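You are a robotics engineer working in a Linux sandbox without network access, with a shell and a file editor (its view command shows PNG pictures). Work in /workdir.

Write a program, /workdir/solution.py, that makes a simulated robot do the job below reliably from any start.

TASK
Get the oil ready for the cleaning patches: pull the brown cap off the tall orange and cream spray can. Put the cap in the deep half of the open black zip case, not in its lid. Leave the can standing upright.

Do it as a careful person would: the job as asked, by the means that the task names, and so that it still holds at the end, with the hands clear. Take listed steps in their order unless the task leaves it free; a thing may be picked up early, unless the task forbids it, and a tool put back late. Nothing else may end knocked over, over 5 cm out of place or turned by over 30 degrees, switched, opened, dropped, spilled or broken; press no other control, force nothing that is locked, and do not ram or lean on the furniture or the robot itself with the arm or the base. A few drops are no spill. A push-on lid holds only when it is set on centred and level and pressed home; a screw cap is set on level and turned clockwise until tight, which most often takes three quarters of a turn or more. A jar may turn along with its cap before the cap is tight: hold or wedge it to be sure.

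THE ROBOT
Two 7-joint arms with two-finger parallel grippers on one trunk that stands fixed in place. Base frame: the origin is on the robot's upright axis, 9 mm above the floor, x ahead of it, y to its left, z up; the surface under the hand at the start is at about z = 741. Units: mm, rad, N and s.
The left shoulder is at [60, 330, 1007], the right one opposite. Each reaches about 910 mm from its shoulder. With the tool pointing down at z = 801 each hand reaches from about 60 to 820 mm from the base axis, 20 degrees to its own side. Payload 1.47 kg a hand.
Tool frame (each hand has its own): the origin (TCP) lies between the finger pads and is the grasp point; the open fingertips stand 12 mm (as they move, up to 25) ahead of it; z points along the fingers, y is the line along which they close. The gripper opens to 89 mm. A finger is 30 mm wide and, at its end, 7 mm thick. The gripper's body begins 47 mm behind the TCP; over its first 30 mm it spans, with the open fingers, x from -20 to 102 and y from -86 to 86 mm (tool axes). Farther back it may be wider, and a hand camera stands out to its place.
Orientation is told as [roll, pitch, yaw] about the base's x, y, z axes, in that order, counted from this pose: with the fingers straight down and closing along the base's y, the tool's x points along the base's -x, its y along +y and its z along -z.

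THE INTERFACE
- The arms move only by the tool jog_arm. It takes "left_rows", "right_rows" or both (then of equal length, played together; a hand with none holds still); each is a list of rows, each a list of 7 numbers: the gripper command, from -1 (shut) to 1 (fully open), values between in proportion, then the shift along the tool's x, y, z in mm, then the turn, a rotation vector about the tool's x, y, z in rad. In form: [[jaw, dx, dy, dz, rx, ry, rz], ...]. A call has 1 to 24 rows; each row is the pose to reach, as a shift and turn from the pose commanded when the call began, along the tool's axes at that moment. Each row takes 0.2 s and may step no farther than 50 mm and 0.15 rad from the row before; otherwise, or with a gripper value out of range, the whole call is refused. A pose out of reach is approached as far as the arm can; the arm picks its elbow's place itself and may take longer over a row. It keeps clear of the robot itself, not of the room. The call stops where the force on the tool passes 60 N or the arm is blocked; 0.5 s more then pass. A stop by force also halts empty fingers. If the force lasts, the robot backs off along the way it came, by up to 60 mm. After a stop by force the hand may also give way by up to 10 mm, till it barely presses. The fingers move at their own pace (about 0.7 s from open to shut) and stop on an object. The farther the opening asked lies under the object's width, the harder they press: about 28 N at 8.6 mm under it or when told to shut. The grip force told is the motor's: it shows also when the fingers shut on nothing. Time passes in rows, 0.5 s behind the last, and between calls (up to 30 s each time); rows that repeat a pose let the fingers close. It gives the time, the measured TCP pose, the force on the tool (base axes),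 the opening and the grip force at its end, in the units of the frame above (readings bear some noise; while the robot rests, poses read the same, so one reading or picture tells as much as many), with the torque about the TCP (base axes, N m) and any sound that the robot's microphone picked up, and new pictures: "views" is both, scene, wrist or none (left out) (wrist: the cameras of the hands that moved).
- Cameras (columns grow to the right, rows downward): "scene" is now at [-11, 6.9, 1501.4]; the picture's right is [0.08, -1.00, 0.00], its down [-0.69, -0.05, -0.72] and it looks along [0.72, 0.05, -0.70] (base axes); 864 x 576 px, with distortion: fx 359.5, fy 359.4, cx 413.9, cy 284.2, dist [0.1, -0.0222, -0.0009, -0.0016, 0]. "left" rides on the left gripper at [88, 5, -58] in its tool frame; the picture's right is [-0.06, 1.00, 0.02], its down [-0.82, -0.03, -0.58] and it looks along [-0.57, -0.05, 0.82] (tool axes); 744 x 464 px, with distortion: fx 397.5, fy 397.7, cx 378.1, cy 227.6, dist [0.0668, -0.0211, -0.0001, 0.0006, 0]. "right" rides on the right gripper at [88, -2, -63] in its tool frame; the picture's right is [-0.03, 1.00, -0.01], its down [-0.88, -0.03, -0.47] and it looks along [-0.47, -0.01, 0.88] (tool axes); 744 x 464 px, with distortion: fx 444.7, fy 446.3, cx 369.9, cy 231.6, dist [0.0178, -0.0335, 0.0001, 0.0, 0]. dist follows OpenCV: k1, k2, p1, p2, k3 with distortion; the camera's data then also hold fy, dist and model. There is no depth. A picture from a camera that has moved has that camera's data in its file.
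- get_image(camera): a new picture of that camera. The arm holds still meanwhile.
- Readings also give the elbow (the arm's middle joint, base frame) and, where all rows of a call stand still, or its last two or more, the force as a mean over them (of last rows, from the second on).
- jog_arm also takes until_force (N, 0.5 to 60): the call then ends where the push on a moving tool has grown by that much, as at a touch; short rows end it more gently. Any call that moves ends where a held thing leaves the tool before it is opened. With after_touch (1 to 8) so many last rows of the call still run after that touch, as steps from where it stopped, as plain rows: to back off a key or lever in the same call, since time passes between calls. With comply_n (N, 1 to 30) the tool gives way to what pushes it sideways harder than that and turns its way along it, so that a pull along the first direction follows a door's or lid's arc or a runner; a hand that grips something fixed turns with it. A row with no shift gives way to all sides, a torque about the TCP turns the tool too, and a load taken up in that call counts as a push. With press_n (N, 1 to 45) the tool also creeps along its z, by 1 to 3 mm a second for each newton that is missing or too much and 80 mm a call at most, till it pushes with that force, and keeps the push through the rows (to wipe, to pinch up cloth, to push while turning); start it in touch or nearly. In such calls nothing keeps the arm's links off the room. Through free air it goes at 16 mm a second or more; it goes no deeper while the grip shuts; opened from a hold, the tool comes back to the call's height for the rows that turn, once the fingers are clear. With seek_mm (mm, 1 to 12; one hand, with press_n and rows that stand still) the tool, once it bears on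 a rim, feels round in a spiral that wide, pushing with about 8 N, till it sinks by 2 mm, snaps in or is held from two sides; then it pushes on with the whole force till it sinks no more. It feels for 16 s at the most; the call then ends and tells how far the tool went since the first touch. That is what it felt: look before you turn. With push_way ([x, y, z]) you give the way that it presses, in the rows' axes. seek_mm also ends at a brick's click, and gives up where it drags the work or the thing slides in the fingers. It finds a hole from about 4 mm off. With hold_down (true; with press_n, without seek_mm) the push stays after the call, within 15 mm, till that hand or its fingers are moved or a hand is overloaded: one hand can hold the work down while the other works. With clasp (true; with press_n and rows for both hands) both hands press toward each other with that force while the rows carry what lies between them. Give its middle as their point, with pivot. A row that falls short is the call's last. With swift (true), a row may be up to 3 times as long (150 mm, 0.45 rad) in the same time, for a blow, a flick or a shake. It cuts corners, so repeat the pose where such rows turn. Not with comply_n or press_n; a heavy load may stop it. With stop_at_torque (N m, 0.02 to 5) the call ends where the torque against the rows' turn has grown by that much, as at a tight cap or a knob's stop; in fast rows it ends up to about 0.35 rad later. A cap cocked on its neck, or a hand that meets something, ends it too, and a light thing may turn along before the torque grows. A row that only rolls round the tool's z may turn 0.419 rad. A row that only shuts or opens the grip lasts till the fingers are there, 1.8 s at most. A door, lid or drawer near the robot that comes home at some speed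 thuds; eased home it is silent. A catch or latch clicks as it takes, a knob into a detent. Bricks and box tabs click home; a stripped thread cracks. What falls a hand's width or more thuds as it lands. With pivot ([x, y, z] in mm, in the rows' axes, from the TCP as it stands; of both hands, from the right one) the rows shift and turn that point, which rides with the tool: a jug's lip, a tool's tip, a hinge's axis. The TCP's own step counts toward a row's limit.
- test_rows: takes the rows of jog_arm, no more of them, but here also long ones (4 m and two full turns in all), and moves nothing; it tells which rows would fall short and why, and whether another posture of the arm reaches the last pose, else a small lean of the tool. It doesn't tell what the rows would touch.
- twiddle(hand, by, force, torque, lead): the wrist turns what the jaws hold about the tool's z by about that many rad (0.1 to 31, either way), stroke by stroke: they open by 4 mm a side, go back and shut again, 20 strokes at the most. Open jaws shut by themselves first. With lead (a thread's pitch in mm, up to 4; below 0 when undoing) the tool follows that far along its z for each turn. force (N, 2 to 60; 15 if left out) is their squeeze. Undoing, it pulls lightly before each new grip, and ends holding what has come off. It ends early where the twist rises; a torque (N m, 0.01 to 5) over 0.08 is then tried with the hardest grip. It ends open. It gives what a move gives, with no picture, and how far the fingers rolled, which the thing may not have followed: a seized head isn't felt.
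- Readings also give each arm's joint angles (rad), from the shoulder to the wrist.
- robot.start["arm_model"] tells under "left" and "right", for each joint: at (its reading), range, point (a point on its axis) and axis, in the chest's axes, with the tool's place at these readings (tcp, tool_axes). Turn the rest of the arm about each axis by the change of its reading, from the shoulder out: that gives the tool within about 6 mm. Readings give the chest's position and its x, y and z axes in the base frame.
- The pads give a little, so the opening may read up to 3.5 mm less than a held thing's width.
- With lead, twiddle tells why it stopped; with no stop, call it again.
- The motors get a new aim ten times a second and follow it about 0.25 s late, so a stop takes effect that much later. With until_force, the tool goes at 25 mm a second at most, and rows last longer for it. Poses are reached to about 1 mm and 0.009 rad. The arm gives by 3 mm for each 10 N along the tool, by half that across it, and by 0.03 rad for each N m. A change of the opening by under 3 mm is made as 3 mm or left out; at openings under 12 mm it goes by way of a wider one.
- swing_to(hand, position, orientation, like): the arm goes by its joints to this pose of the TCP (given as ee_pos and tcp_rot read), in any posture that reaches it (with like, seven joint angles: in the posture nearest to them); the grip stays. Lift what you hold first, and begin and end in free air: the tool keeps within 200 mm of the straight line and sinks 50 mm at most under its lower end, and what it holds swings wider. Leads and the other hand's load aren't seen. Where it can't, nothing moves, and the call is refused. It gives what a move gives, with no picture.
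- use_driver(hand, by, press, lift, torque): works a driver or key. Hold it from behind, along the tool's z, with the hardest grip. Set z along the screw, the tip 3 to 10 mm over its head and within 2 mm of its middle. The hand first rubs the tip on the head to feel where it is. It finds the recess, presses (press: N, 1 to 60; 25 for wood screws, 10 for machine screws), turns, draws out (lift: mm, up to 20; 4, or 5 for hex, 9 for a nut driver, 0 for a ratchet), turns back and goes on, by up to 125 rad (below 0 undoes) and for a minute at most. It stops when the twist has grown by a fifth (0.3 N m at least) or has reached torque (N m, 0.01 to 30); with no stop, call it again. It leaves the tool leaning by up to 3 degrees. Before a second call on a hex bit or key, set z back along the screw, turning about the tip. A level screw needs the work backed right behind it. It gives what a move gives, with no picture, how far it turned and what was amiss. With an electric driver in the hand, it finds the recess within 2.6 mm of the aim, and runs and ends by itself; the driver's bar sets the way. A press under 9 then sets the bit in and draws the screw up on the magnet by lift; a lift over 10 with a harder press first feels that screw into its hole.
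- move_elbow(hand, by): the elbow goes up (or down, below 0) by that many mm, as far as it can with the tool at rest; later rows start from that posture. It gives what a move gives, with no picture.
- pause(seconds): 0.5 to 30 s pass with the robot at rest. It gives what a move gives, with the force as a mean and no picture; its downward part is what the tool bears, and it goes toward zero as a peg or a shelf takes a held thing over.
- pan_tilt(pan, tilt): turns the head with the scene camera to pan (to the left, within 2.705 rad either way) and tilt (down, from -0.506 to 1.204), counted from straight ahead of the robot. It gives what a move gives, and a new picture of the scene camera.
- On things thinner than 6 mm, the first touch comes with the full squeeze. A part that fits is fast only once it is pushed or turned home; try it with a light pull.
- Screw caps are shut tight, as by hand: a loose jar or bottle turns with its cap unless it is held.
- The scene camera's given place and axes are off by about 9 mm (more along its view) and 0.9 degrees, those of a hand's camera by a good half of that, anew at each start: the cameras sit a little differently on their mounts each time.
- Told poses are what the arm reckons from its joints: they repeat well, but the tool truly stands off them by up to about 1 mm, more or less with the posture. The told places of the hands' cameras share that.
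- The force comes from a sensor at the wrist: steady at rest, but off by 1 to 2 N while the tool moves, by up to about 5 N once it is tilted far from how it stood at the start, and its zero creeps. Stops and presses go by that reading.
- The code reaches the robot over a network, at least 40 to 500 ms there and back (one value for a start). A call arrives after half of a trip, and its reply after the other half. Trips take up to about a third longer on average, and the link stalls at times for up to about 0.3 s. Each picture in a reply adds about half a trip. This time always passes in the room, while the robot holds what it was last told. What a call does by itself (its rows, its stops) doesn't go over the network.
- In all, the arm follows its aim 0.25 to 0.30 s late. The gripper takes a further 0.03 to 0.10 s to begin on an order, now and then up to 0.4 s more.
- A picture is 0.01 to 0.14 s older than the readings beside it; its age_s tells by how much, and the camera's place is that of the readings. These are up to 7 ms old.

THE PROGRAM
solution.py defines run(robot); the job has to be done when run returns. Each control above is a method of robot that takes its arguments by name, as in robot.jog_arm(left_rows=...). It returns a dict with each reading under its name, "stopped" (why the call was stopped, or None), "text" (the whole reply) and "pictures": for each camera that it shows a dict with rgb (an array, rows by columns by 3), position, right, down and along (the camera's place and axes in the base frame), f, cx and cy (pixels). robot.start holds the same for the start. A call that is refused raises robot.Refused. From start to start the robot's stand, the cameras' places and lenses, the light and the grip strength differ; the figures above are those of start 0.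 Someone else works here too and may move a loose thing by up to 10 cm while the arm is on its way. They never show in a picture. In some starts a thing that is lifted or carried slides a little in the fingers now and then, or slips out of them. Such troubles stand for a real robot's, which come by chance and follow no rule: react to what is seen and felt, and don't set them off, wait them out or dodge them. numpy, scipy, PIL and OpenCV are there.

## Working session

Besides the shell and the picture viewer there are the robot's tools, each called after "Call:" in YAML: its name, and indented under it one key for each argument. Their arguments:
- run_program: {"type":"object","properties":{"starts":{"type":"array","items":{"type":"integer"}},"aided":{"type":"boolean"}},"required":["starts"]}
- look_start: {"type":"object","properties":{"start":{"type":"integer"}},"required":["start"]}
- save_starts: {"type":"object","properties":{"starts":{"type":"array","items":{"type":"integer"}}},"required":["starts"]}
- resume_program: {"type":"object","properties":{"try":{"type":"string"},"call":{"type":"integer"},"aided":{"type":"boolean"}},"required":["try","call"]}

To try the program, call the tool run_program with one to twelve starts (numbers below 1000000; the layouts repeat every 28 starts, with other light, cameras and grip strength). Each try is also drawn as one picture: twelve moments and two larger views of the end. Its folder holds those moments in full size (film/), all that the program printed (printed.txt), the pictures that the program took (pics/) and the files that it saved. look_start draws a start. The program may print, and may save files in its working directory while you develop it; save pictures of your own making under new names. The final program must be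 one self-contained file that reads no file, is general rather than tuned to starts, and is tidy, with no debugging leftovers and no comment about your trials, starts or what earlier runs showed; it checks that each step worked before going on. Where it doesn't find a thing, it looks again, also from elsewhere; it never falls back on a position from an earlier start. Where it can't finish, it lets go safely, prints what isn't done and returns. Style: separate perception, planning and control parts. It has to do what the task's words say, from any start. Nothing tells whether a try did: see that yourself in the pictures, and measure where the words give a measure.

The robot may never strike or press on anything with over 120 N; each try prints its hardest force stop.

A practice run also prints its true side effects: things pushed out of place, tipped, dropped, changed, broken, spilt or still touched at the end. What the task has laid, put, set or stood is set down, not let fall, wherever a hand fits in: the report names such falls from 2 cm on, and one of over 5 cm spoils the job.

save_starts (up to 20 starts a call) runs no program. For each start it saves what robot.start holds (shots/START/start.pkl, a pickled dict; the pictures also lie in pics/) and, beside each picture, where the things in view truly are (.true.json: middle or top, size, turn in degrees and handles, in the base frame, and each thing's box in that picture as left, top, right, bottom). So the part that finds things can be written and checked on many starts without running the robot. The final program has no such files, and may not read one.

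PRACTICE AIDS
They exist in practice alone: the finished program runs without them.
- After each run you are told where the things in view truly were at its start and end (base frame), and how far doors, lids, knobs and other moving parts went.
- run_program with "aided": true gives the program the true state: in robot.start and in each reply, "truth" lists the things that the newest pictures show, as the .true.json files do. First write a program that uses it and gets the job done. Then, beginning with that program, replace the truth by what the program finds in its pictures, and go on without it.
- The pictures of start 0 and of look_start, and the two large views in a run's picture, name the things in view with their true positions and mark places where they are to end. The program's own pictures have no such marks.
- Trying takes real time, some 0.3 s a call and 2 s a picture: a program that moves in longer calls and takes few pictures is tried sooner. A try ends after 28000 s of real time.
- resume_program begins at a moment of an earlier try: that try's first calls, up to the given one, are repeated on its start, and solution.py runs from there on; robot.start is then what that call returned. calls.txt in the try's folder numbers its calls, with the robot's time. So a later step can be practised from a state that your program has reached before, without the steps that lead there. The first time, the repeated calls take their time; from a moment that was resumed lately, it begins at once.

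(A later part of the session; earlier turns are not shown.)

```bash
cd /workdir && ls && wc -l src/*.py && cat src/a_head.py src/d_plan.py
```

```text
dev
pics
runs
shots
solution.py
src
start0
  110 src/a_head.py
  274 src/b_perc.py
   34 src/c_perc1.py
  146 src/c_perc2.py
  106 src/d_plan.py
  128 src/e_ctrl.py
  314 src/f_job.py
 1112 total
"""Pull the cap off the oil can, put it in the deep half of the zip case, stand the can back.

The right hand brings the can to a free spot that both arms reach and holds it there. The left hand
pulls the cap off and sets it on the level place inside the case, the lid of the patch tin. The right
hand then stands the can back where it was. Lengths are in mm, angles in rad, in the base frame.
"""
from dataclasses import dataclass, replace
from itertools import cycle, product

import cv2
import numpy as np
from scipy import ndimage
from scipy.optimize import least_squares
from scipy.spatial.transform import Rotation

# Rough sizes of the things. Their places, heights included, are measured at each start.
RADIUS = 25.8                   # of the can and of its cap
BODY_LENGTH = 131.5             # from the can's foot to the seat of its cap
LABEL_LENGTH = 127.5            # from its foot to the bare rim under that seat
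CAP_LENGTH = 46.0
TIN_RADIUS = 37.5
TIN_HEIGHT = 31.0               # of its lid over the bench
CASE_HALF = 155.0               # side of each square half of the case
BENCH_Z = 748.0                 # where searches begin; good to about 2 cm
BENCH_AREA = ((200.0, 1060.0), (-640.0, 560.0))

SHOULDER = {"left": np.array([60.0, 330.0, 1007.0]), "right": np.array([60.0, -330.0, 1007.0])}
UP = np.array([0.0, 0.0, 1.0])
TOOL_DOWN = np.diag([-1.0, 1.0, -1.0])


class Trouble(Exception):
    """A step did not work out as planned."""


# ======================================================================================================
# Geometry
# ======================================================================================================

def unit(v):
    return v / np.maximum(np.linalg.norm(v, axis=-1, keepdims=True), 1e-9)


def heading(yaw):
    """The level unit vector, or vectors, at this angle from the base's x."""
    return np.stack([np.cos(yaw), np.sin(yaw), np.zeros_like(yaw)], axis=-1)


def bearing(v):
    return float(np.arctan2(v[1], v[0]))


def flat_distance(a, b):
    return np.linalg.norm((a - b)[..., :2], axis=-1)


def at_height(point, z):
    return np.array([point[0], point[1], z])


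def turn(rotvec):
    return Rotation.from_rotvec(rotvec).as_matrix()


def around(point, reach):
    """The square area about a point."""
    return (point[0] - reach, point[0] + reach), (point[1] - reach, point[1] + reach)


def level_grid(area, z, step):
    """Points that cover an area at one height; rows go with x, columns with y."""
    x, y = np.meshgrid(*(np.arange(low, high + step / 2, step) for low, high in area), indexing="ij")
    return np.stack([x, y, np.full_like(x, z)], axis=-1)


def level_grids(area, z, rises):
    """Grids over one area at several heights above z."""
    return [level_grid(area, z + rise, 4.0) for rise in rises]


@dataclass(frozen=True)
class Pose:
    """A tool's place and its axes, as columns."""
    place: np.ndarray
    axes: np.ndarray

    def shifted(self, by):
        return Pose(self.place + by, self.axes)


@dataclass(frozen=True)
class Cylinder:
    """The can, its cap or the tin's lid: the middle of its foot end and the way to its other end."""
    foot: np.ndarray
    axis: np.ndarray
    length: float
    radius: float = RADIUS

    def at(self, height):
        return self.foot + height * self.axis

    @property
    def middle(self):
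        return self.at(self.length / 2)

    @property
    def upright(self):
        return self.axis[2] > 0.9


# ======================================================================================================
# Planning
# ======================================================================================================

SIDE_PITCH = np.radians(33)     # the fingers point this far below level when they hold the can
GRIP_HEIGHT = 95.0              # on the can: the pads stay off the cap, the hand clears low things
GRIP_SHORT = 8.0                # of the can's axis, which keeps the palm off the can
UNDER_FINGERS = (10.0, 72.0)    # the part of a held can that the hand's camera sees well
CAP_GRIP_RISE = 9.0             # of the grasp point over the cap's middle
CARRY_HEIGHT = 48.0             # clears the low things that lie near the can
STRETCH = 40.0                  # the can is carried this far between two looks at it
PULL_LENGTH = 60.0              # takes the cap clear of the spray button
WRIST_BEHIND = 224.0            # level distance from the can to the wrist
WRIST_ROOM = 250.0              # the wrist keeps this far from its shoulder
LEFT_REACH = 655.0              # from its shoulder, with the fingers down over the can
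HANDY_SPOT = np.array([440.0, -150.0, 0.0])     # about here both hands work at ease
# Where the hand stops to look as it closes in on the can: how far behind and over the grip.
FAR, NEAR, CLOSE, AT_HAND = (220.0, 90.0), (115.0, 50.0), (50.0, 20.0), (12.0, 0.0)


def hand_axes(yaw, pitch):
    """Fingers pointing this far below level on a bearing, with the hand's camera under or behind them."""
    return turn(yaw * UP) @ turn([0.0, pitch - np.pi / 2, 0.0]) @ TOOL_DOWN


def down_axes(camera_yaw, lean=0.0):
    """Fingers pointing down, leaning toward the hand's camera, which stands out on this bearing."""
    return hand_axes(camera_yaw + np.pi, np.pi / 2 + lean)


PARKED = {"left": Pose(np.array([390.0, 480.0, 1090.0]), down_axes(-1.2)),
          "right": Pose(np.array([350.0, -400.0, 1080.0]), hand_axes(0.0, 1.1))}


def approach_yaw(foot):
    """Straight out from the right shoulder; for a near can, turned left till the wrist has room."""
    out = (foot - SHOULDER["right"])[:2]
    wrist_way = np.linspace(WRIST_BEHIND, WRIST_BEHIND + FAR[0], 9)[:, None]
    for yaw in bearing(out) + np.radians(np.arange(0, 60)):
        if np.linalg.norm(out - wrist_way * heading(yaw)[:2], axis=1).min() >= WRIST_ROOM:
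            break
    return yaw


def side_grip(foot, back=0.0, rise=0.0):
    """The right hand round a can that stands on this point, or drawn back and raised from there."""
    yaw = approach_yaw(foot)
    place = foot + (GRIP_HEIGHT + rise) * UP - (GRIP_SHORT + back) * heading(yaw)
    return Pose(place, hand_axes(yaw, SIDE_PITCH))


def held_foot(pose):
    """The foot of the can that the right hand holds in this pose, unless it has slid."""
    return pose.place + GRIP_SHORT * heading(bearing(pose.axes[:, 2])) - GRIP_HEIGHT * UP


def carry_path(start, end):
    """Points a stretch apart from one place to another, by the lane that the hand takes to the far one."""
    near, far = sorted([start, end], key=lambda foot: flat_distance(foot, SHOULDER["right"]))
    corner = far - heading(approach_yaw(far)) * flat_distance(near, far) / 2
    points = [start]
    for first, last in ((start, corner), (corner, end)):
        points += list(np.linspace(first, last, int(np.ceil(flat_distance(first, last) / STRETCH)) + 1)[1:])
    return points


def top_grip(cap, camera_yaw=0.0):
    """The left hand round the cap from above; a cap that is not upright is taken across its axis."""
    if not cap.upright:
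        camera_yaw = bearing(cap.axis * np.copysign(1.0, cap.axis[0]))
    return Pose(cap.middle + CAP_GRIP_RISE * UP, down_axes(camera_yaw))


def overlook(camera, point, distance):
    """The left hand's pose in which its camera looks down on a point."""
    axes = down_axes(0.0, lean=0.3)
    return Pose(point - axes @ (camera.mounted.eye + distance * camera.mounted.axes[2]), axes)


def work_spot(grid, clearance):
    """A free place where the left hand reaches the can's cap and the right hand its side, if any."""
    reached = flat_distance(grid, SHOULDER["left"]) < LEFT_REACH
    reached &= flat_distance(grid, SHOULDER["right"]) > WRIST_ROOM + 70
    marks = np.minimum(clearance, 70.0) - 0.2 * flat_distance(grid, HANDY_SPOT)
    best = peak(np.where(reached, marks, -np.inf))
    return grid[best] if clearance[best] > RADIUS + 12 else None


def cap_seat(case, tin):
    """Where the cap is to stand: on the tin's lid, a little toward the middle of the deep half."""
    inward = at_height(case.middle - tin, 0.0)
    return tin + unit(inward) * min(0.3 * np.linalg.norm(inward), 9.0)


def steps_through(start, goals, step):
    """Poses from one pose through the goals, no farther apart than the step and a row's turn."""
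    poses = []
    for goal in goals:
        shift, spin = goal.place - start.place, Rotation.from_matrix(goal.axes @ start.axes.T).as_rotvec()
        count = int(np.ceil(max(np.linalg.norm(shift) / step, np.linalg.norm(spin) / 0.12, 1)))
        poses += [Pose(start.place + part * shift, turn(part * spin) @ start.axes)
                  for part in np.arange(1, count + 1) / count]
        start = goal
    return poses
```

```bash
cd /workdir && cat src/e_ctrl.py
```

```text
# ======================================================================================================
# Control
# ======================================================================================================

OPEN, WIDE, AJAR, SHUT = 1.0, 0.65, 0.45, -1.0
BRISK, STEADY, SLOW, CREEP, FEEL = 40.0, 25.0, 12.0, 2.5, 1.0       # mm a row
ROWS_A_CALL = 24
ROLL_ROOM = 0.6                 # the wrist's last joint is kept this far from its stops


class Link:
    """The robot and its latest readings."""

    def __init__(self, robot):
        self.robot = robot
        self.readings = dict(robot.start)

    def call(self, control, **arguments):
        try:
            reply = getattr(self.robot, control)(**arguments)
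        except self.robot.Refused as refusal:
            raise Trouble(f"{control} was refused: {refusal}") from refusal
        self.readings.update(reply)
        return reply

    def look_round(self, pan, tilt):
        return View(self.call("pan_tilt", pan=pan, tilt=tilt)["pictures"]["scene"])


class Hand:
    """One arm with its gripper and camera."""

    def __init__(self, link, side):
        self.link, self.side, self.jaw = link, side, OPEN
        self.camera = HandCamera(link.readings["pictures"][side], self.pose)

    def reading(self, name):
        return np.array(self.link.readings[f"{self.side}_{name}"], float)

    @property
    def pose(self):
        axes = Rotation.from_euler("xyz", self.reading("tcp_rot")).as_matrix() @ TOOL_DOWN
        return Pose(self.reading("ee_pos"), axes)

    @property
    def holds(self):
        """Whether the fingers are shut on something about as wide as the can and its cap."""
        return self.jaw == SHUT and 1.3 * RADIUS < self.reading("finger_gap") < 2.5 * RADIUS

    @property
    def roll_room(self):
        """How far the wrist's last joint is from its nearer stop."""
        stops = self.link.robot.start["arm_model"][self.side]["range"][-1]
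        return np.abs(np.subtract(stops, self.reading("joint angles")[-1])).min()

    def look(self):
        picture = self.link.call("get_image", camera=self.side)["pictures"][self.side]
        if self.jaw == OPEN:
            self.camera.calibrate(picture, self.reading("finger_gap"))
        return self.camera.view(picture, self.pose)

    def play(self, poses, **options):
        """Go through the poses in one call. Gives the reason if the call was stopped."""
        here = self.pose
        rows = [[self.jaw, *(here.axes.T @ (pose.place - here.place)).tolist(),
                 *Rotation.from_matrix(here.axes.T @ pose.axes).as_rotvec().tolist()] for pose in poses]
        return self.link.call("jog_arm", **{f"{self.side}_rows": rows}, **options)["stopped"]

    def travel(self, goals, step, **options):
        """Go through the goals, keeping hold of any load. Gives the reason if it was stopped."""
        poses = steps_through(self.pose, goals, step)
        for first in range(0, len(poses), ROWS_A_CALL):
            stretch = poses[first:first + ROWS_A_CALL]
            stopped = self.play(stretch, **options)
            if self.jaw == SHUT and not self.holds:
                raise Trouble(f"the {self.side} hand lost what it held")
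            if stopped:
                return stopped
            if np.linalg.norm(self.pose.place - stretch[-1].place) > 12:
                raise Trouble(f"the {self.side} hand fell short of its goal")
        return None

    def move(self, *goals, step=BRISK, **options):
        stopped = self.travel(goals, step, **options)
        if stopped:
            raise Trouble(stopped)

    def ease_wrist(self):
        """Raise or lower the elbow for as long as that frees a wrist that is near its stop."""
        for by in (20.0, -20.0):
            before = -np.inf
            while before + 0.01 < self.roll_room < ROLL_ROOM:
                before = self.roll_room
                self.link.call("move_elbow", hand=self.side, by=by)

    def touch_down(self, expected):
        """Sink till the load rests. A touch that comes well over the expected pose must repeat."""
        if self.pose.place[2] > expected.place[2] + 15:
            self.travel([expected.shifted(12.0 * UP)], CREEP, until_force=2.0)
        while True:
            height = self.pose.place[2]
            if not self.travel([expected.shifted(-25.0 * UP)], FEEL, until_force=1.5):
                raise Trouble(f"nothing bears the {self.side} hand's load")
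            if not expected.place[2] + 4 < self.pose.place[2] < height - 2:
                return

    def set_jaw(self, jaw):
        self.jaw = jaw
        self.play([self.pose] * 2)

    def grip(self):
        self.set_jaw(SHUT)
        if not self.holds:
            raise Trouble(f"the {self.side} hand's grip failed")

    def park(self):
        """Draw back along the fingers, rise, and clear the head camera's view. Empty fingers open."""
        if self.jaw == SHUT and not self.holds:
            self.set_jaw(AJAR)
        here, parked = self.pose, PARKED[self.side]
        if np.linalg.norm(here.place - parked.place) > 15:
            drawn_back = here.shifted(-np.clip(1020.0 - here.place[2], 0.0, 130.0) * here.axes[:, 2])
            raised = drawn_back.shifted(max(990.0 - drawn_back.place[2], 0.0) * UP)
            self.move(drawn_back, raised, parked, step=STEADY if self.holds else BRISK)
        if self.jaw not in (OPEN, SHUT):
            self.set_jaw(OPEN)
```

```bash
cd /workdir && cat src/f_job.py
```

```text
# ======================================================================================================
# The job
# ======================================================================================================

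HEAD_POSES = ((0.0, 0.85), (-0.35, 0.7), (0.35, 0.95))
RISES = (-20, -10, 0, 10, 20)   # heights about the bench's last known one at which the can is sought
SLIDE_LIMIT = 14.0              # a can that has slid farther is stood down and gripped anew
BENCH_SLACK = 15.0              # what lies within this of the measured height is the bench or its mat
ATTEMPTS = 10


class Job:
    """The steps of the job and how far they have got. After a trouble it goes on from there."""

    def __init__(self, robot):
        self.link = Link(robot)
        self.left, self.right = Hand(self.link, "left"), Hand(self.link, "right")
        self.bench_z = BENCH_Z
        self.first_view = None      # of the bench before anything was touched
        self.home = None            # where the can stood then
        self.spot = None            # where the cap is pulled off
        self.stand = None           # where the held can stands; None while it is lifted
        self.label, self.slide = None, 0.0
        self.case = self.tin = None
        self.twist = 0.0            # that goes with the pull
        self.grip_yaws = cycle((0.0, 1.0, -1.0))
        self.cap_off = self.cap_stowed = self.can_back = False

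    @property
    def undone(self):
        steps = {"pull the cap off the can": self.cap_off, "put the cap in the case": self.cap_stowed,
                 "leave the uncapped can upright in its place": self.can_back}
        return [step for step, done in steps.items() if not done]

    @property
    def can_length(self):
        return BODY_LENGTH if self.cap_off else BODY_LENGTH + CAP_LENGTH

    def carry_on(self):
        """Do what is left of the job."""
        self.clear_hands()
        if self.spot is None:
            self.survey()
        if self.tin is None:
            self.locate_case()
        if self.cap_off and not self.cap_stowed and not self.left.holds and self.stand is not None:
            self.cap_off = self.sight_cap_on_can() is None      # a lost cap may have dropped back on
        if not self.cap_off:
            self.bring_can()
            self.pull_cap()
        if self.left.holds:
            self.stow_cap()
        if not self.can_back:
            self.return_can()
        if not self.cap_stowed:
            self.pick_up_cap()
            self.stow_cap()
        self.clear_hands()

    def let_go(self):
        """Set down whatever is still held and take the hands away."""
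        for step in (self.send_can_home, self.leave_can_here, self.put_cap_aside, self.clear_hands):
            try:
                step()
            except Trouble as trouble:
                print(f"Trouble while letting go: {trouble}")

    def clear_hands(self):
        self.left.park()
        if not self.right.holds:
            self.stand = None
            self.right.park()

    # ---- Finding things -------------------------------------------------------------------------------

    def search_bench(self, what, find):
        """Look for something with the head camera, turning the head if need be."""
        for head_pose in HEAD_POSES:
            found = find(self.link.look_round(*head_pose))
            if found is not None:
                return found
        raise Trouble(f"{what} is not in sight")

    def survey(self):
        self.first_view = self.link.look_round(*HEAD_POSES[0])
        self.spot = self.search_bench("a free place", lambda view: work_spot(*free_room(view, self.bench_z)))

    def locate_case(self):
        """Find the deep half and the tin in it, first with the head camera, then from close by."""
        height = self.bench_z + TIN_HEIGHT
        rough = self.search_bench("the case", lambda view: find_case(view, BENCH_AREA, height))
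        for distance in (300.0, 360.0, 250.0):
            self.left.move(overlook(self.left.camera, rough.middle, distance))
            view = self.left.look()
            self.case = find_deep_half(view, rough)
            self.tin = find_tin(view, self.case.middle, 45.0) if self.case else None
            if self.tin is not None:
                return
        raise Trouble("the inside of the case is not seen")

    def sight_can(self, foot, stage):
        """Look at the can from one of the hand's stops, else from behind that. Gives the can and the view."""
        grounds = level_grids(around(foot, 150.0), self.bench_z, RISES)
        for back, rise in (stage, np.add(stage, (35.0, 15.0))):
            self.right.move(side_grip(foot, back, rise))
            view = self.right.look()
            can = find_can(view, self.can_length, grounds)
            if can is not None:
                return can, view
        raise Trouble("the right hand's camera does not show the can standing")

    def sight_cap_on_can(self):
        expected = Cylinder(self.stand + BODY_LENGTH * UP, UP, CAP_LENGTH)
        for rise in (80.0, 55.0):
            self.left.move(top_grip(expected, approach_yaw(self.stand)).shifted(rise * UP))
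            cap = confirm_cap(self.left.look(), expected)
            if cap is not None:
                return cap
        return None

    def sight_loose_cap(self):
        """Look closely where the bench has turned brown, then all along the way that the cap went."""
        self.clear_hands()
        view = self.link.look_round(*HEAD_POSES[0])
        places = [newly_brown(self.first_view, view, self.bench_z + RADIUS)]
        places += [at_height(p, self.bench_z + RADIUS) for p in np.linspace(self.case.middle, self.spot, 3)]
        for place in places:
            if place is not None and flat_distance(place, SHOULDER["left"]) < LEFT_REACH + 60:
                self.left.move(overlook(self.left.camera, place, 280.0))
                cap = find_cap(self.left.look(), level_grids(around(place, 130.0), self.bench_z, (0, 15, 30)))
                if cap is not None:
                    return cap
        raise Trouble("the cap is not in sight")

    # ---- The can --------------------------------------------------------------------------------------

    def bring_can(self):
        self.take_can()
        if self.stand is None or flat_distance(self.stand, self.spot) > 20:
            self.move_can(self.spot)

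    def return_can(self):
        self.take_can()
        self.move_can(self.home)
        self.release_can()
        can, _ = self.sight_can(self.home, NEAR)
        if flat_distance(can.foot, self.home) > 35:
            raise Trouble("the can is not in its place")
        self.can_back = self.cap_off

    def take_can(self):
        self.left.park()
        if not self.right.holds:
            grounds = [level_grid(BENCH_AREA, self.bench_z, 5.0)]
            can = self.search_bench("the can", lambda view: find_can(view, self.can_length, grounds))
            can, _ = self.sight_can(can.foot, FAR)
            self.close_in(can.foot)

    def close_in(self, foot):
        """Bring the fingers round the can, looking again at each stop, and grip it."""
        can, view = self.sight_can(foot, NEAR)
        if flat_distance(can.foot, foot) > 30:
            raise Trouble("the can has moved")
        self.label, self.slide, self.bench_z = Label(view, can), 0.0, can.foot[2]
        for stage in (CLOSE, AT_HAND):
            self.right.move(side_grip(can.foot, *stage), step=SLOW, until_force=8.0)
            closer, share = fit(self.right.look(), can, 8.0, part=UNDER_FINGERS)
            if share < 0.5 or flat_distance(closer.foot, can.foot) > 14:
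                raise Trouble("the can is not in front of the fingers")
            can = replace(can, foot=at_height(closer.foot, self.bench_z))
        self.right.move(side_grip(can.foot), step=SLOW, until_force=8.0)
        self.right.grip()
        self.stand = can.foot
        if self.home is None:
            self.home = can.foot

    def move_can(self, place):
        """Carry the can to a place and stand it there, with a new grip wherever it has slipped."""
        path = carry_path(at_height(held_foot(self.right.pose), 0.0), at_height(place, 0.0))
        for point in path:
            self.hold_can_over(point)
            if self.slide > SLIDE_LIMIT:
                print("The can has slipped in the fingers.")
                if self.stand_can():
                    self.close_in(self.release_can())
                self.hold_can_over(point)
        if not self.stand_can():
            raise Trouble("something lies where the can is to stand")

    def hold_can_over(self, point):
        self.stand = None
        over = side_grip(at_height(point, self.bench_z), rise=CARRY_HEIGHT + max(self.slide, 0.0))
        self.right.move(over, step=SLOW)
        self.right.ease_wrist()
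        self.measure_slide()

    def measure_slide(self):
        """See how far the can has slid down through the fingers. Gives whether the picture tells."""
        expected = Cylinder(held_foot(self.right.pose), UP, self.can_length)
        room_below = expected.foot[2] - self.bench_z + BENCH_SLACK
        slide = self.label.slide(self.right.look(), expected, UNDER_FINGERS, room_below)
        if slide is not None:
            self.slide = slide
        return slide is not None

    def stand_can(self):
        """Lower the can till it rests, keeping hold. Gives whether it is the bench that bears it."""
        self.right.touch_down(Pose(at_height(self.right.pose.place, self.bench_z + GRIP_HEIGHT),
                                   self.right.pose.axes))
        foot = held_foot(self.right.pose)
        height = foot[2] - self.slide if self.measure_slide() else self.bench_z
        self.stand = at_height(foot, height) if abs(height - self.bench_z) <= BENCH_SLACK else None
        return self.stand is not None

    def release_can(self):
        """Open by stages, so that the can settles between the fingers, and back off. Gives its place."""
        foot, self.stand = self.stand, None
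        self.right.set_jaw(AJAR)
        self.right.set_jaw(OPEN)
        self.right.move(self.right.pose.shifted(-70.0 * self.right.pose.axes[:, 2]), step=SLOW)
        return foot

    def send_can_home(self):
        if self.right.holds:
            self.return_can()

    def leave_can_here(self):
        if self.right.holds:
            if not self.stand_can():
                self.move_can(self.spot)
            self.release_can()

    # ---- The cap --------------------------------------------------------------------------------------

    def pull_cap(self):
        """Grip the cap from above and pull it off the can, which the right hand holds down."""
        cap = self.sight_cap_on_can()
        if cap is None:
            self.left.park()
            self.release_can()
            raise Trouble("the cap is not seen on the can")
        grip = top_grip(cap, approach_yaw(self.stand))
        self.left.move(grip, step=SLOW, until_force=8.0)
        unloaded = self.left.reading("force")
        self.left.grip()
        loosened = Pose(grip.place + 24.0 * UP, turn(self.twist * UP) @ grip.axes)
        stopped = self.left.play(steps_through(self.left.pose, [loosened], CREEP))
        if stopped or not self.left.holds or abs(self.left.reading("force") - unloaded)[2] > 4:
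            self.twist = -0.5
            self.left.set_jaw(OPEN)
            self.left.park()
            if self.stand_can():
                self.release_can()
            raise Trouble("the cap did not come off")
        self.cap_off = True
        self.left.move(loosened.shifted((PULL_LENGTH - 24.0) * UP), step=SLOW)

    def stow_cap(self):
        """Set the cap down in the deep half, let go and see that it stays there."""
        self.left.move(Pose(self.tin + [-15.0, 0.0, 130.0], down_axes(0.0)), step=STEADY)
        self.tin = find_tin(self.left.look(), self.tin, 25.0)
        if self.tin is None:
            raise Trouble("the case is not where it was")
        seat = cap_seat(self.case, self.tin)
        self.set_cap_on(seat)
        view = self.left.look()
        cap = (confirm_cap(view, Cylinder(seat, UP, CAP_LENGTH))
               or find_cap(view, level_grids(around(seat, 80.0), seat[2], (-20, -10, 0))))
        if cap is None or flat_distance(cap.middle, self.case.middle) > CASE_HALF / 2 - 15:
            raise Trouble("the cap is not seen in the case")
        self.cap_stowed = True

    def set_cap_on(self, point):
        seated = top_grip(Cylinder(point, UP, CAP_LENGTH))
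        self.left.move(seated.shifted(40.0 * UP), step=STEADY)
        self.left.touch_down(seated)
        self.left.set_jaw(AJAR)
        self.left.move(seated.shifted(100.0 * UP), step=STEADY)

    def pick_up_cap(self):
        cap, yaw = self.sight_loose_cap(), next(self.grip_yaws)
        self.left.move(top_grip(cap, yaw).shifted(80.0 * UP))
        cap = confirm_cap(self.left.look(), cap)
        if cap is None:
            raise Trouble("the cap is not under the fingers")
        grip = top_grip(cap, yaw)
        self.left.set_jaw(WIDE)
        self.left.move(grip.shifted(60.0 * UP), grip, step=SLOW, until_force=4.0)
        self.left.grip()
        self.left.move(Pose(at_height(grip.place, self.bench_z + 130.0), grip.axes), step=SLOW)

    def put_cap_aside(self):
        """Set a cap that is still held on a free place on the bench."""
        if self.left.holds:
            self.clear_hands()
            self.survey()
            self.left.move(Pose(self.spot + 150.0 * UP, down_axes(0.0)), step=STEADY)
            self.set_cap_on(self.spot)


def run(robot):
    job = Job(robot)
    for _ in range(ATTEMPTS):
        try:
            job.carry_on()
            break
        except Trouble as trouble:
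            print(f"Trouble: {trouble}")
    else:
        job.let_go()
    if job.undone:
        print(f"Not done: {'; '.join(job.undone)}.")
    else:
        print("Done: the cap is in the deep half of the case and the can stands upright in its place.")
```

```bash
cd /workdir && cat src/b_perc.py
```

```text
# ======================================================================================================
# Perception
# ======================================================================================================

LIGHT, WARMTH, REDNESS = range(3)
LIGHTER, DARKER, WARMER = np.array([[1.0, 0.0, 0.0], [-1.0, 0.0, 0.0], [0.0, 1.0, 0.0]])
WHOLE = (0.0, np.inf)
STANDING, LYING = [UP], heading(np.radians(np.arange(0, 180, 20)))      # ways that an axis may point


def tones(rgb):
    """Log brightness, red over blue and red over green. Their differences ignore exposure and cast."""
    red, green, blue = np.moveaxis(rgb + 10.0, -1, 0)
    return np.log(np.stack([(red + green + blue) / 3, red / blue, red / green], axis=-1))


def ramp(value, low, high):
    return np.clip((value - low) / (high - low), 0.0, 1.0)


def peak(marks):
    return np.unravel_index(np.argmax(marks), marks.shape)


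class View:
    """A picture with its camera's model."""

    def __init__(self, picture):
        self.rgb = cv2.GaussianBlur(np.asarray(picture["rgb"], np.float32), (0, 0), 0.7)
        self.eye = np.asarray(picture["position"], float)
        self.axes = np.array([picture["right"], picture["down"], picture["along"]], float)
        self.focal = np.array([picture["f"], picture.get("fy", picture["f"])])
        self.centre = np.array([picture["cx"], picture["cy"]])
        self.dist = np.asarray(picture.get("dist", np.zeros(5)), float)

    def project(self, points):
        local = (points - self.eye) @ self.axes.T
        depth = np.maximum(local[..., 2], 1e-3)
        x, y = np.clip(local[..., 0] / depth, -9, 9), np.clip(local[..., 1] / depth, -9, 9)
        k1, k2, p1, p2, k3 = self.dist
        r2 = np.minimum(x * x + y * y, 2.5)     # the lens model only holds within the picture
        gain = 1 + r2 * (k1 + r2 * (k2 + r2 * k3))
        bent = [x * gain + 2 * p1 * x * y + p2 * (r2 + 2 * x * x),
                y * gain + 2 * p2 * x * y + p1 * (r2 + 2 * y * y)]
        return np.stack(bent, axis=-1) * self.focal + self.centre

    def shows(self, pixels, margin=2):
        size = np.array(self.rgb.shape[1::-1])
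        return np.all((pixels >= margin) & (pixels < size - 1 - margin), axis=-1)

    def colours(self, pixels):
        """Colours at a two-dimensional array of pixels."""
        return cv2.remap(self.rgb, pixels.astype(np.float32), None, cv2.INTER_LINEAR,
                         borderMode=cv2.BORDER_REPLICATE)

    def tones_at(self, points):
        """Tones at a two-dimensional array of points, and which of the points are in the picture."""
        pixels = self.project(points)
        return tones(self.colours(pixels)), self.shows(pixels)

    def pixels_per_mm(self, point):
        return self.focal[0] / np.linalg.norm(point - self.eye)


def facing(view, foot, axis):
    """Unit vectors across a cylinder's axis: toward the camera, and sideways as it sees them."""
    side = unit(np.cross(axis, view.eye - foot))
    return np.cross(side, axis), side


# ---- Coarse search: try a shape at many places and see where the colours suit it ----------------------

def masked_mean(values, mask, otherwise):
    count = mask.sum(axis=1)
    return np.where(count > 0, (values * mask).sum(axis=1) / np.maximum(count, 1), otherwise)


def probe(view, feet, axes, heights):
    """Look at many trial cylinders at some heights along them.

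    Gives, by trial and height, the tone of the wall, how well the wall stands out as warmer than what
    lies to both sides of it, and whether it is in the picture.
    """
    front, side = (v[:, None] for v in facing(view, feet, axes))
    spine = feet[:, None] + np.asarray(heights, float)[:, None] * axes[:, None]
    wall, seen = view.tones_at(spine + RADIUS * front)
    steps = []
    for way in (-side, side):
        inner, _ = view.tones_at(spine + RADIUS * (0.78 * way + 0.62 * front))
        outer, _ = view.tones_at(spine + RADIUS * 1.28 * way)
        step = inner - outer
        steps.append(ramp(step[..., WARMTH], 0.0, 0.3) * ramp(np.linalg.norm(step, axis=-1), 0.1, 0.45))
        wall = wall + inner
    return wall / 3, (np.minimum(*steps) + np.mean(steps, axis=0)) / 2, seen


def past_end(view, ends, outward):
    """Tones just beyond the outline of cylinders' ends, tones just within it, and which are in view."""
    front, _ = facing(view, ends, outward)
    sight = unit(ends - view.eye)
    along = np.sum(sight * outward, axis=-1, keepdims=True)
    rim = ends + RADIUS * front * np.sign(along)
    away = unit(outward - along * sight)
    both, seen = view.tones_at(np.stack([rim + 9 * away, rim - 9 * away], axis=1))
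    return both[:, 0], both[:, 1], seen.all(axis=1)


def can_likeness(view, feet, axes, length):
    """From 0 to 1: a brown foot, a cream label and, at full length, a brown cap, on a cooler ground."""
    foot, label, cap = slice(0, 2), slice(2, 7), slice(7, 10)
    wall, stands_out, seen = probe(view, feet, axes, [12, 22, 54, 66, 82, 100, 118, 143, 154, 166])
    cream = [masked_mean(wall[:, label, tone], seen[:, label], 0.0)[:, None] for tone in (LIGHT, REDNESS)]
    brown = ramp(cream[0] - wall[..., LIGHT], 0.05, 0.5) * ramp(wall[..., REDNESS] - cream[1], -0.1, 0.25)
    even = 1 - ramp(np.abs(cream[0] - wall[..., LIGHT]), 0.15, 0.6)
    marks = [masked_mean((stands_out * even)[:, label], seen[:, label], 0.0),
             masked_mean((brown * (0.5 + 0.5 * stands_out))[:, foot], seen[:, foot], 0.3) * 0.75 + 0.25]
    if length > BODY_LENGTH:
        marks.append(masked_mean((stands_out * brown)[:, cap], seen[:, cap], 0.7))
    return np.prod(marks, axis=0) ** (1 / len(marks))


def cap_likeness(view, feet, axes, length):
    """From 0 to 1: an evenly brown body that stands out from its ground on all sides."""
    wall, stands_out, seen = probe(view, feet, axes, length * np.array([0.2, 0.5, 0.8]))
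    tone = wall.mean(axis=1)
    neutral = np.median(tones(view.rgb[::8, ::8]), axis=(0, 1))
    marks = [stands_out.mean(axis=1) * seen.all(axis=1),
             ramp(tone[:, REDNESS] - neutral[REDNESS], 0.15, 0.55),
             1 - ramp(np.ptp(wall[..., LIGHT], axis=1), 0.1, 0.7)]
    for ends, outward in ((feet, -axes), (feet + length * axes, axes)):
        outer, inner, visible = past_end(view, ends, outward)
        marks.append(np.where(visible, ramp((inner - outer)[:, REDNESS], -0.02, 0.3), 0.3))
    return np.prod(marks, axis=0) ** 0.4


def search(view, likeness, length, middles, ways):
    """Of all cylinders with one of these middles and one of these axes, the likeliest few that lie apart."""
    middles = middles.reshape(-1, 3)
    middles = middles[view.shows(view.project(middles), margin=-80)]
    if len(middles) == 0:
        return []
    marks = np.zeros((len(ways), len(middles)))
    for (row, axis), first in product(enumerate(ways), range(0, len(middles), 20000)):
        feet = middles[first:first + 20000] - axis * length / 2
        marks[row, first:first + 20000] = likeness(view, feet, np.broadcast_to(axis, feet.shape), length)
    guesses, least = [], max(0.3, 0.6 * marks.max())
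    while marks.max() > least and len(guesses) < 3:
        row, column = peak(marks)
        guesses.append(Cylinder(middles[column] - ways[row] * length / 2, ways[row], length))
        marks[:, flat_distance(middles, middles[column]) < 100] = 0.0
    return guesses


# ---- Fine fit: draw a cylinder's outline onto the edges in the picture --------------------------------

def band_outline(view, body, low, high):
    """Pixels on the outline of a band round a cylinder, and the outward direction and height at each."""
    front, side = facing(view, body.foot, body.axis)
    graze = np.arccos(min(body.radius / max((view.eye - body.foot) @ front, 1e-6), 1.0))
    eye_height = (view.eye - body.foot) @ body.axis
    near, far = np.linspace(-graze, graze, 20), np.linspace(graze, 2 * np.pi - graze, 20)
    rims = [near if eye_height > low else far, near if eye_height < high else far]
    walls = np.arange(low + 3, high - 2, 3.0)
    heights = np.concatenate([np.repeat([low, high], 20), walls, walls])[:, None]
    angles = np.concatenate([*rims, np.repeat([-graze, graze], len(walls))])[:, None]
    spokes = np.cos(angles) * front + np.sin(angles) * side
    points = body.at(heights) + body.radius * spokes
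    tangents = np.where((heights > low) & (heights < high), body.axis, np.cross(body.axis, spokes))
    pixels, middle = view.project(points), view.project(body.at((low + high) / 2))
    normals = unit(view.project(points + 0.1 * tangents) - pixels)[:, ::-1] * [1, -1]
    normals *= np.sign(np.sum(normals * (pixels - middle), axis=1, keepdims=True))
    return pixels, normals, heights[:, 0]


def outline(view, body, part):
    """A cylinder's outline between two heights. On the can, a bare rim parts the label from the cap."""
    bands = [(0.0, min(body.length, LABEL_LENGTH))]
    if body.length > BODY_LENGTH:
        bands.append((BODY_LENGTH, body.length))
    pixels, normals, heights = map(np.concatenate, zip(*(band_outline(view, body, *band) for band in bands)))
    used = (heights >= part[0]) & (heights <= part[1])
    return pixels[used], normals[used]


def nearest_edges(view, pixels, normals, reach, inside):
    """Along each normal, the offset to the clearest edge that has the given tone inside, and its weight."""
    offsets = np.arange(-reach - 4, reach + 4.1, 0.5)
    lines = pixels[:, None] + offsets[:, None] * normals[:, None]
    beside = (normals[:, ::-1] * [1, -1])[:, None]
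    rgb = np.mean([view.colours(lines + k * beside) for k in (-3, -1.5, 0, 1.5, 3)], axis=0)
    slope = np.linalg.norm(ndimage.gaussian_filter1d(rgb, 2.0, axis=1, order=1), axis=-1)
    level = ndimage.uniform_filter1d(rgb.mean(axis=-1), 25, axis=1) + 15
    profile = ndimage.gaussian_filter1d(tones(rgb) @ inside, 2.0, axis=1)
    fall = np.roll(profile, 6, axis=1) - np.roll(profile, -6, axis=1)
    strength = np.sqrt(slope / level) * ramp(fall, 0.02, 0.3) * view.shows(lines, margin=4)
    strength *= (np.abs(offsets) <= reach) * (1 - 0.3 * (offsets / reach) ** 2)
    return offsets[strength.argmax(axis=1)], ramp(strength.max(axis=1), 0.01, 0.08)


def snap(view, outline_for, unknowns, widest, inside):
    """Find the small change that lays an outline on edges at most widest pixels away.

    Gives the change and the share of the outline, as far as that is in view, that then lies on an edge.
    """
    def misfit(change, edges, normals, weights, scale):
        gaps = np.sum((outline_for(change)[0] - edges) * normals, axis=1)
        return np.concatenate([weights * scale * np.arctan(gaps / scale), 0.15 * change])

    change = np.zeros(unknowns)
    for reach in (widest, *np.geomspace(widest, 3.0, 5)):
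        pixels, normals = outline_for(change)
        offsets, weights = nearest_edges(view, pixels, normals, reach, inside)
        edges = pixels + offsets[:, None] * normals
        change = least_squares(misfit, change, args=(edges, normals, weights, reach / 3), max_nfev=15).x
    pixels, normals = outline_for(change)
    offsets, weights = nearest_edges(view, pixels, normals, 7.0, inside)
    visible = view.shows(pixels, margin=6)
    on_edge = visible & (np.abs(offsets) <= 2.5) & (weights > 0.3)
    return change, on_edge.sum() / max(visible.sum(), len(pixels) / 4)


def fit(view, guess, slack, tilts=(), part=WHOLE, inside=WARMER):
    """Fit a cylinder to the picture, from a guess that is good to about slack mm.

    It may shift freely and turn about the given axes. Gives the cylinder and its share on edges.
    """
    tilts = np.reshape(tilts, (-1, 3))

    def moved(change):
        axis = turn(change[3:] @ tilts / 60) @ guess.axis
        return replace(guess, foot=guess.middle + change[:3] - axis * guess.length / 2, axis=axis)

    widest = max(slack * view.pixels_per_mm(guess.middle), 4.0)
    change, share = snap(view, lambda c: outline(view, moved(c), part), 3 + len(tilts), widest, inside)
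    return moved(change), share


def find_cylinder(view, likeness, length, grounds, postures):
    """The can or cap on one of some level grids of points, in one of some postures; None if not seen."""
    best, best_score = None, 0.9
    for ground, ways in product(grounds, postures):
        rise, tilts = (length / 2, ()) if ways is STANDING else (RADIUS, [UP])
        for guess in search(view, likeness, length, ground + rise * UP, ways):
            body, share = fit(view, guess, 12.0, tilts)
            mark = likeness(view, body.foot[None], body.axis[None], length)[0]
            plausible = share > 0.6 and mark > 0.3 and abs(body.middle[2] - guess.middle[2]) < 40
            if plausible and share + mark / 2 > best_score:
                best, best_score = body, share + mark / 2
    return best


def find_can(view, length, grounds):
    """The standing can, with or without its cap as the length says."""
    return find_cylinder(view, can_likeness, length, grounds, [STANDING])


def find_cap(view, grounds):
    return find_cylinder(view, cap_likeness, CAP_LENGTH, grounds, [STANDING, LYING])


def confirm_cap(view, expected):
    """The cap, measured from close by; None if it is not about where it is expected."""
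    cap, share = fit(view, expected, 12.0, tilts=() if expected.upright else [UP])
    return cap if share > 0.6 and np.linalg.norm(cap.middle - expected.middle) < 22 else None


def newly_brown(before, after, z):
    """The place at this height that has turned reddest between two views from one place, if any has."""
    grid = level_grid(BENCH_AREA, z, 4.0)
    (old, _), (new, seen) = before.tones_at(grid), after.tones_at(grid)
    change = ndimage.gaussian_filter((new - old)[..., REDNESS] * seen, 4.0)
    return grid[peak(change)] if change.max() - np.median(change) > 0.08 else None
```

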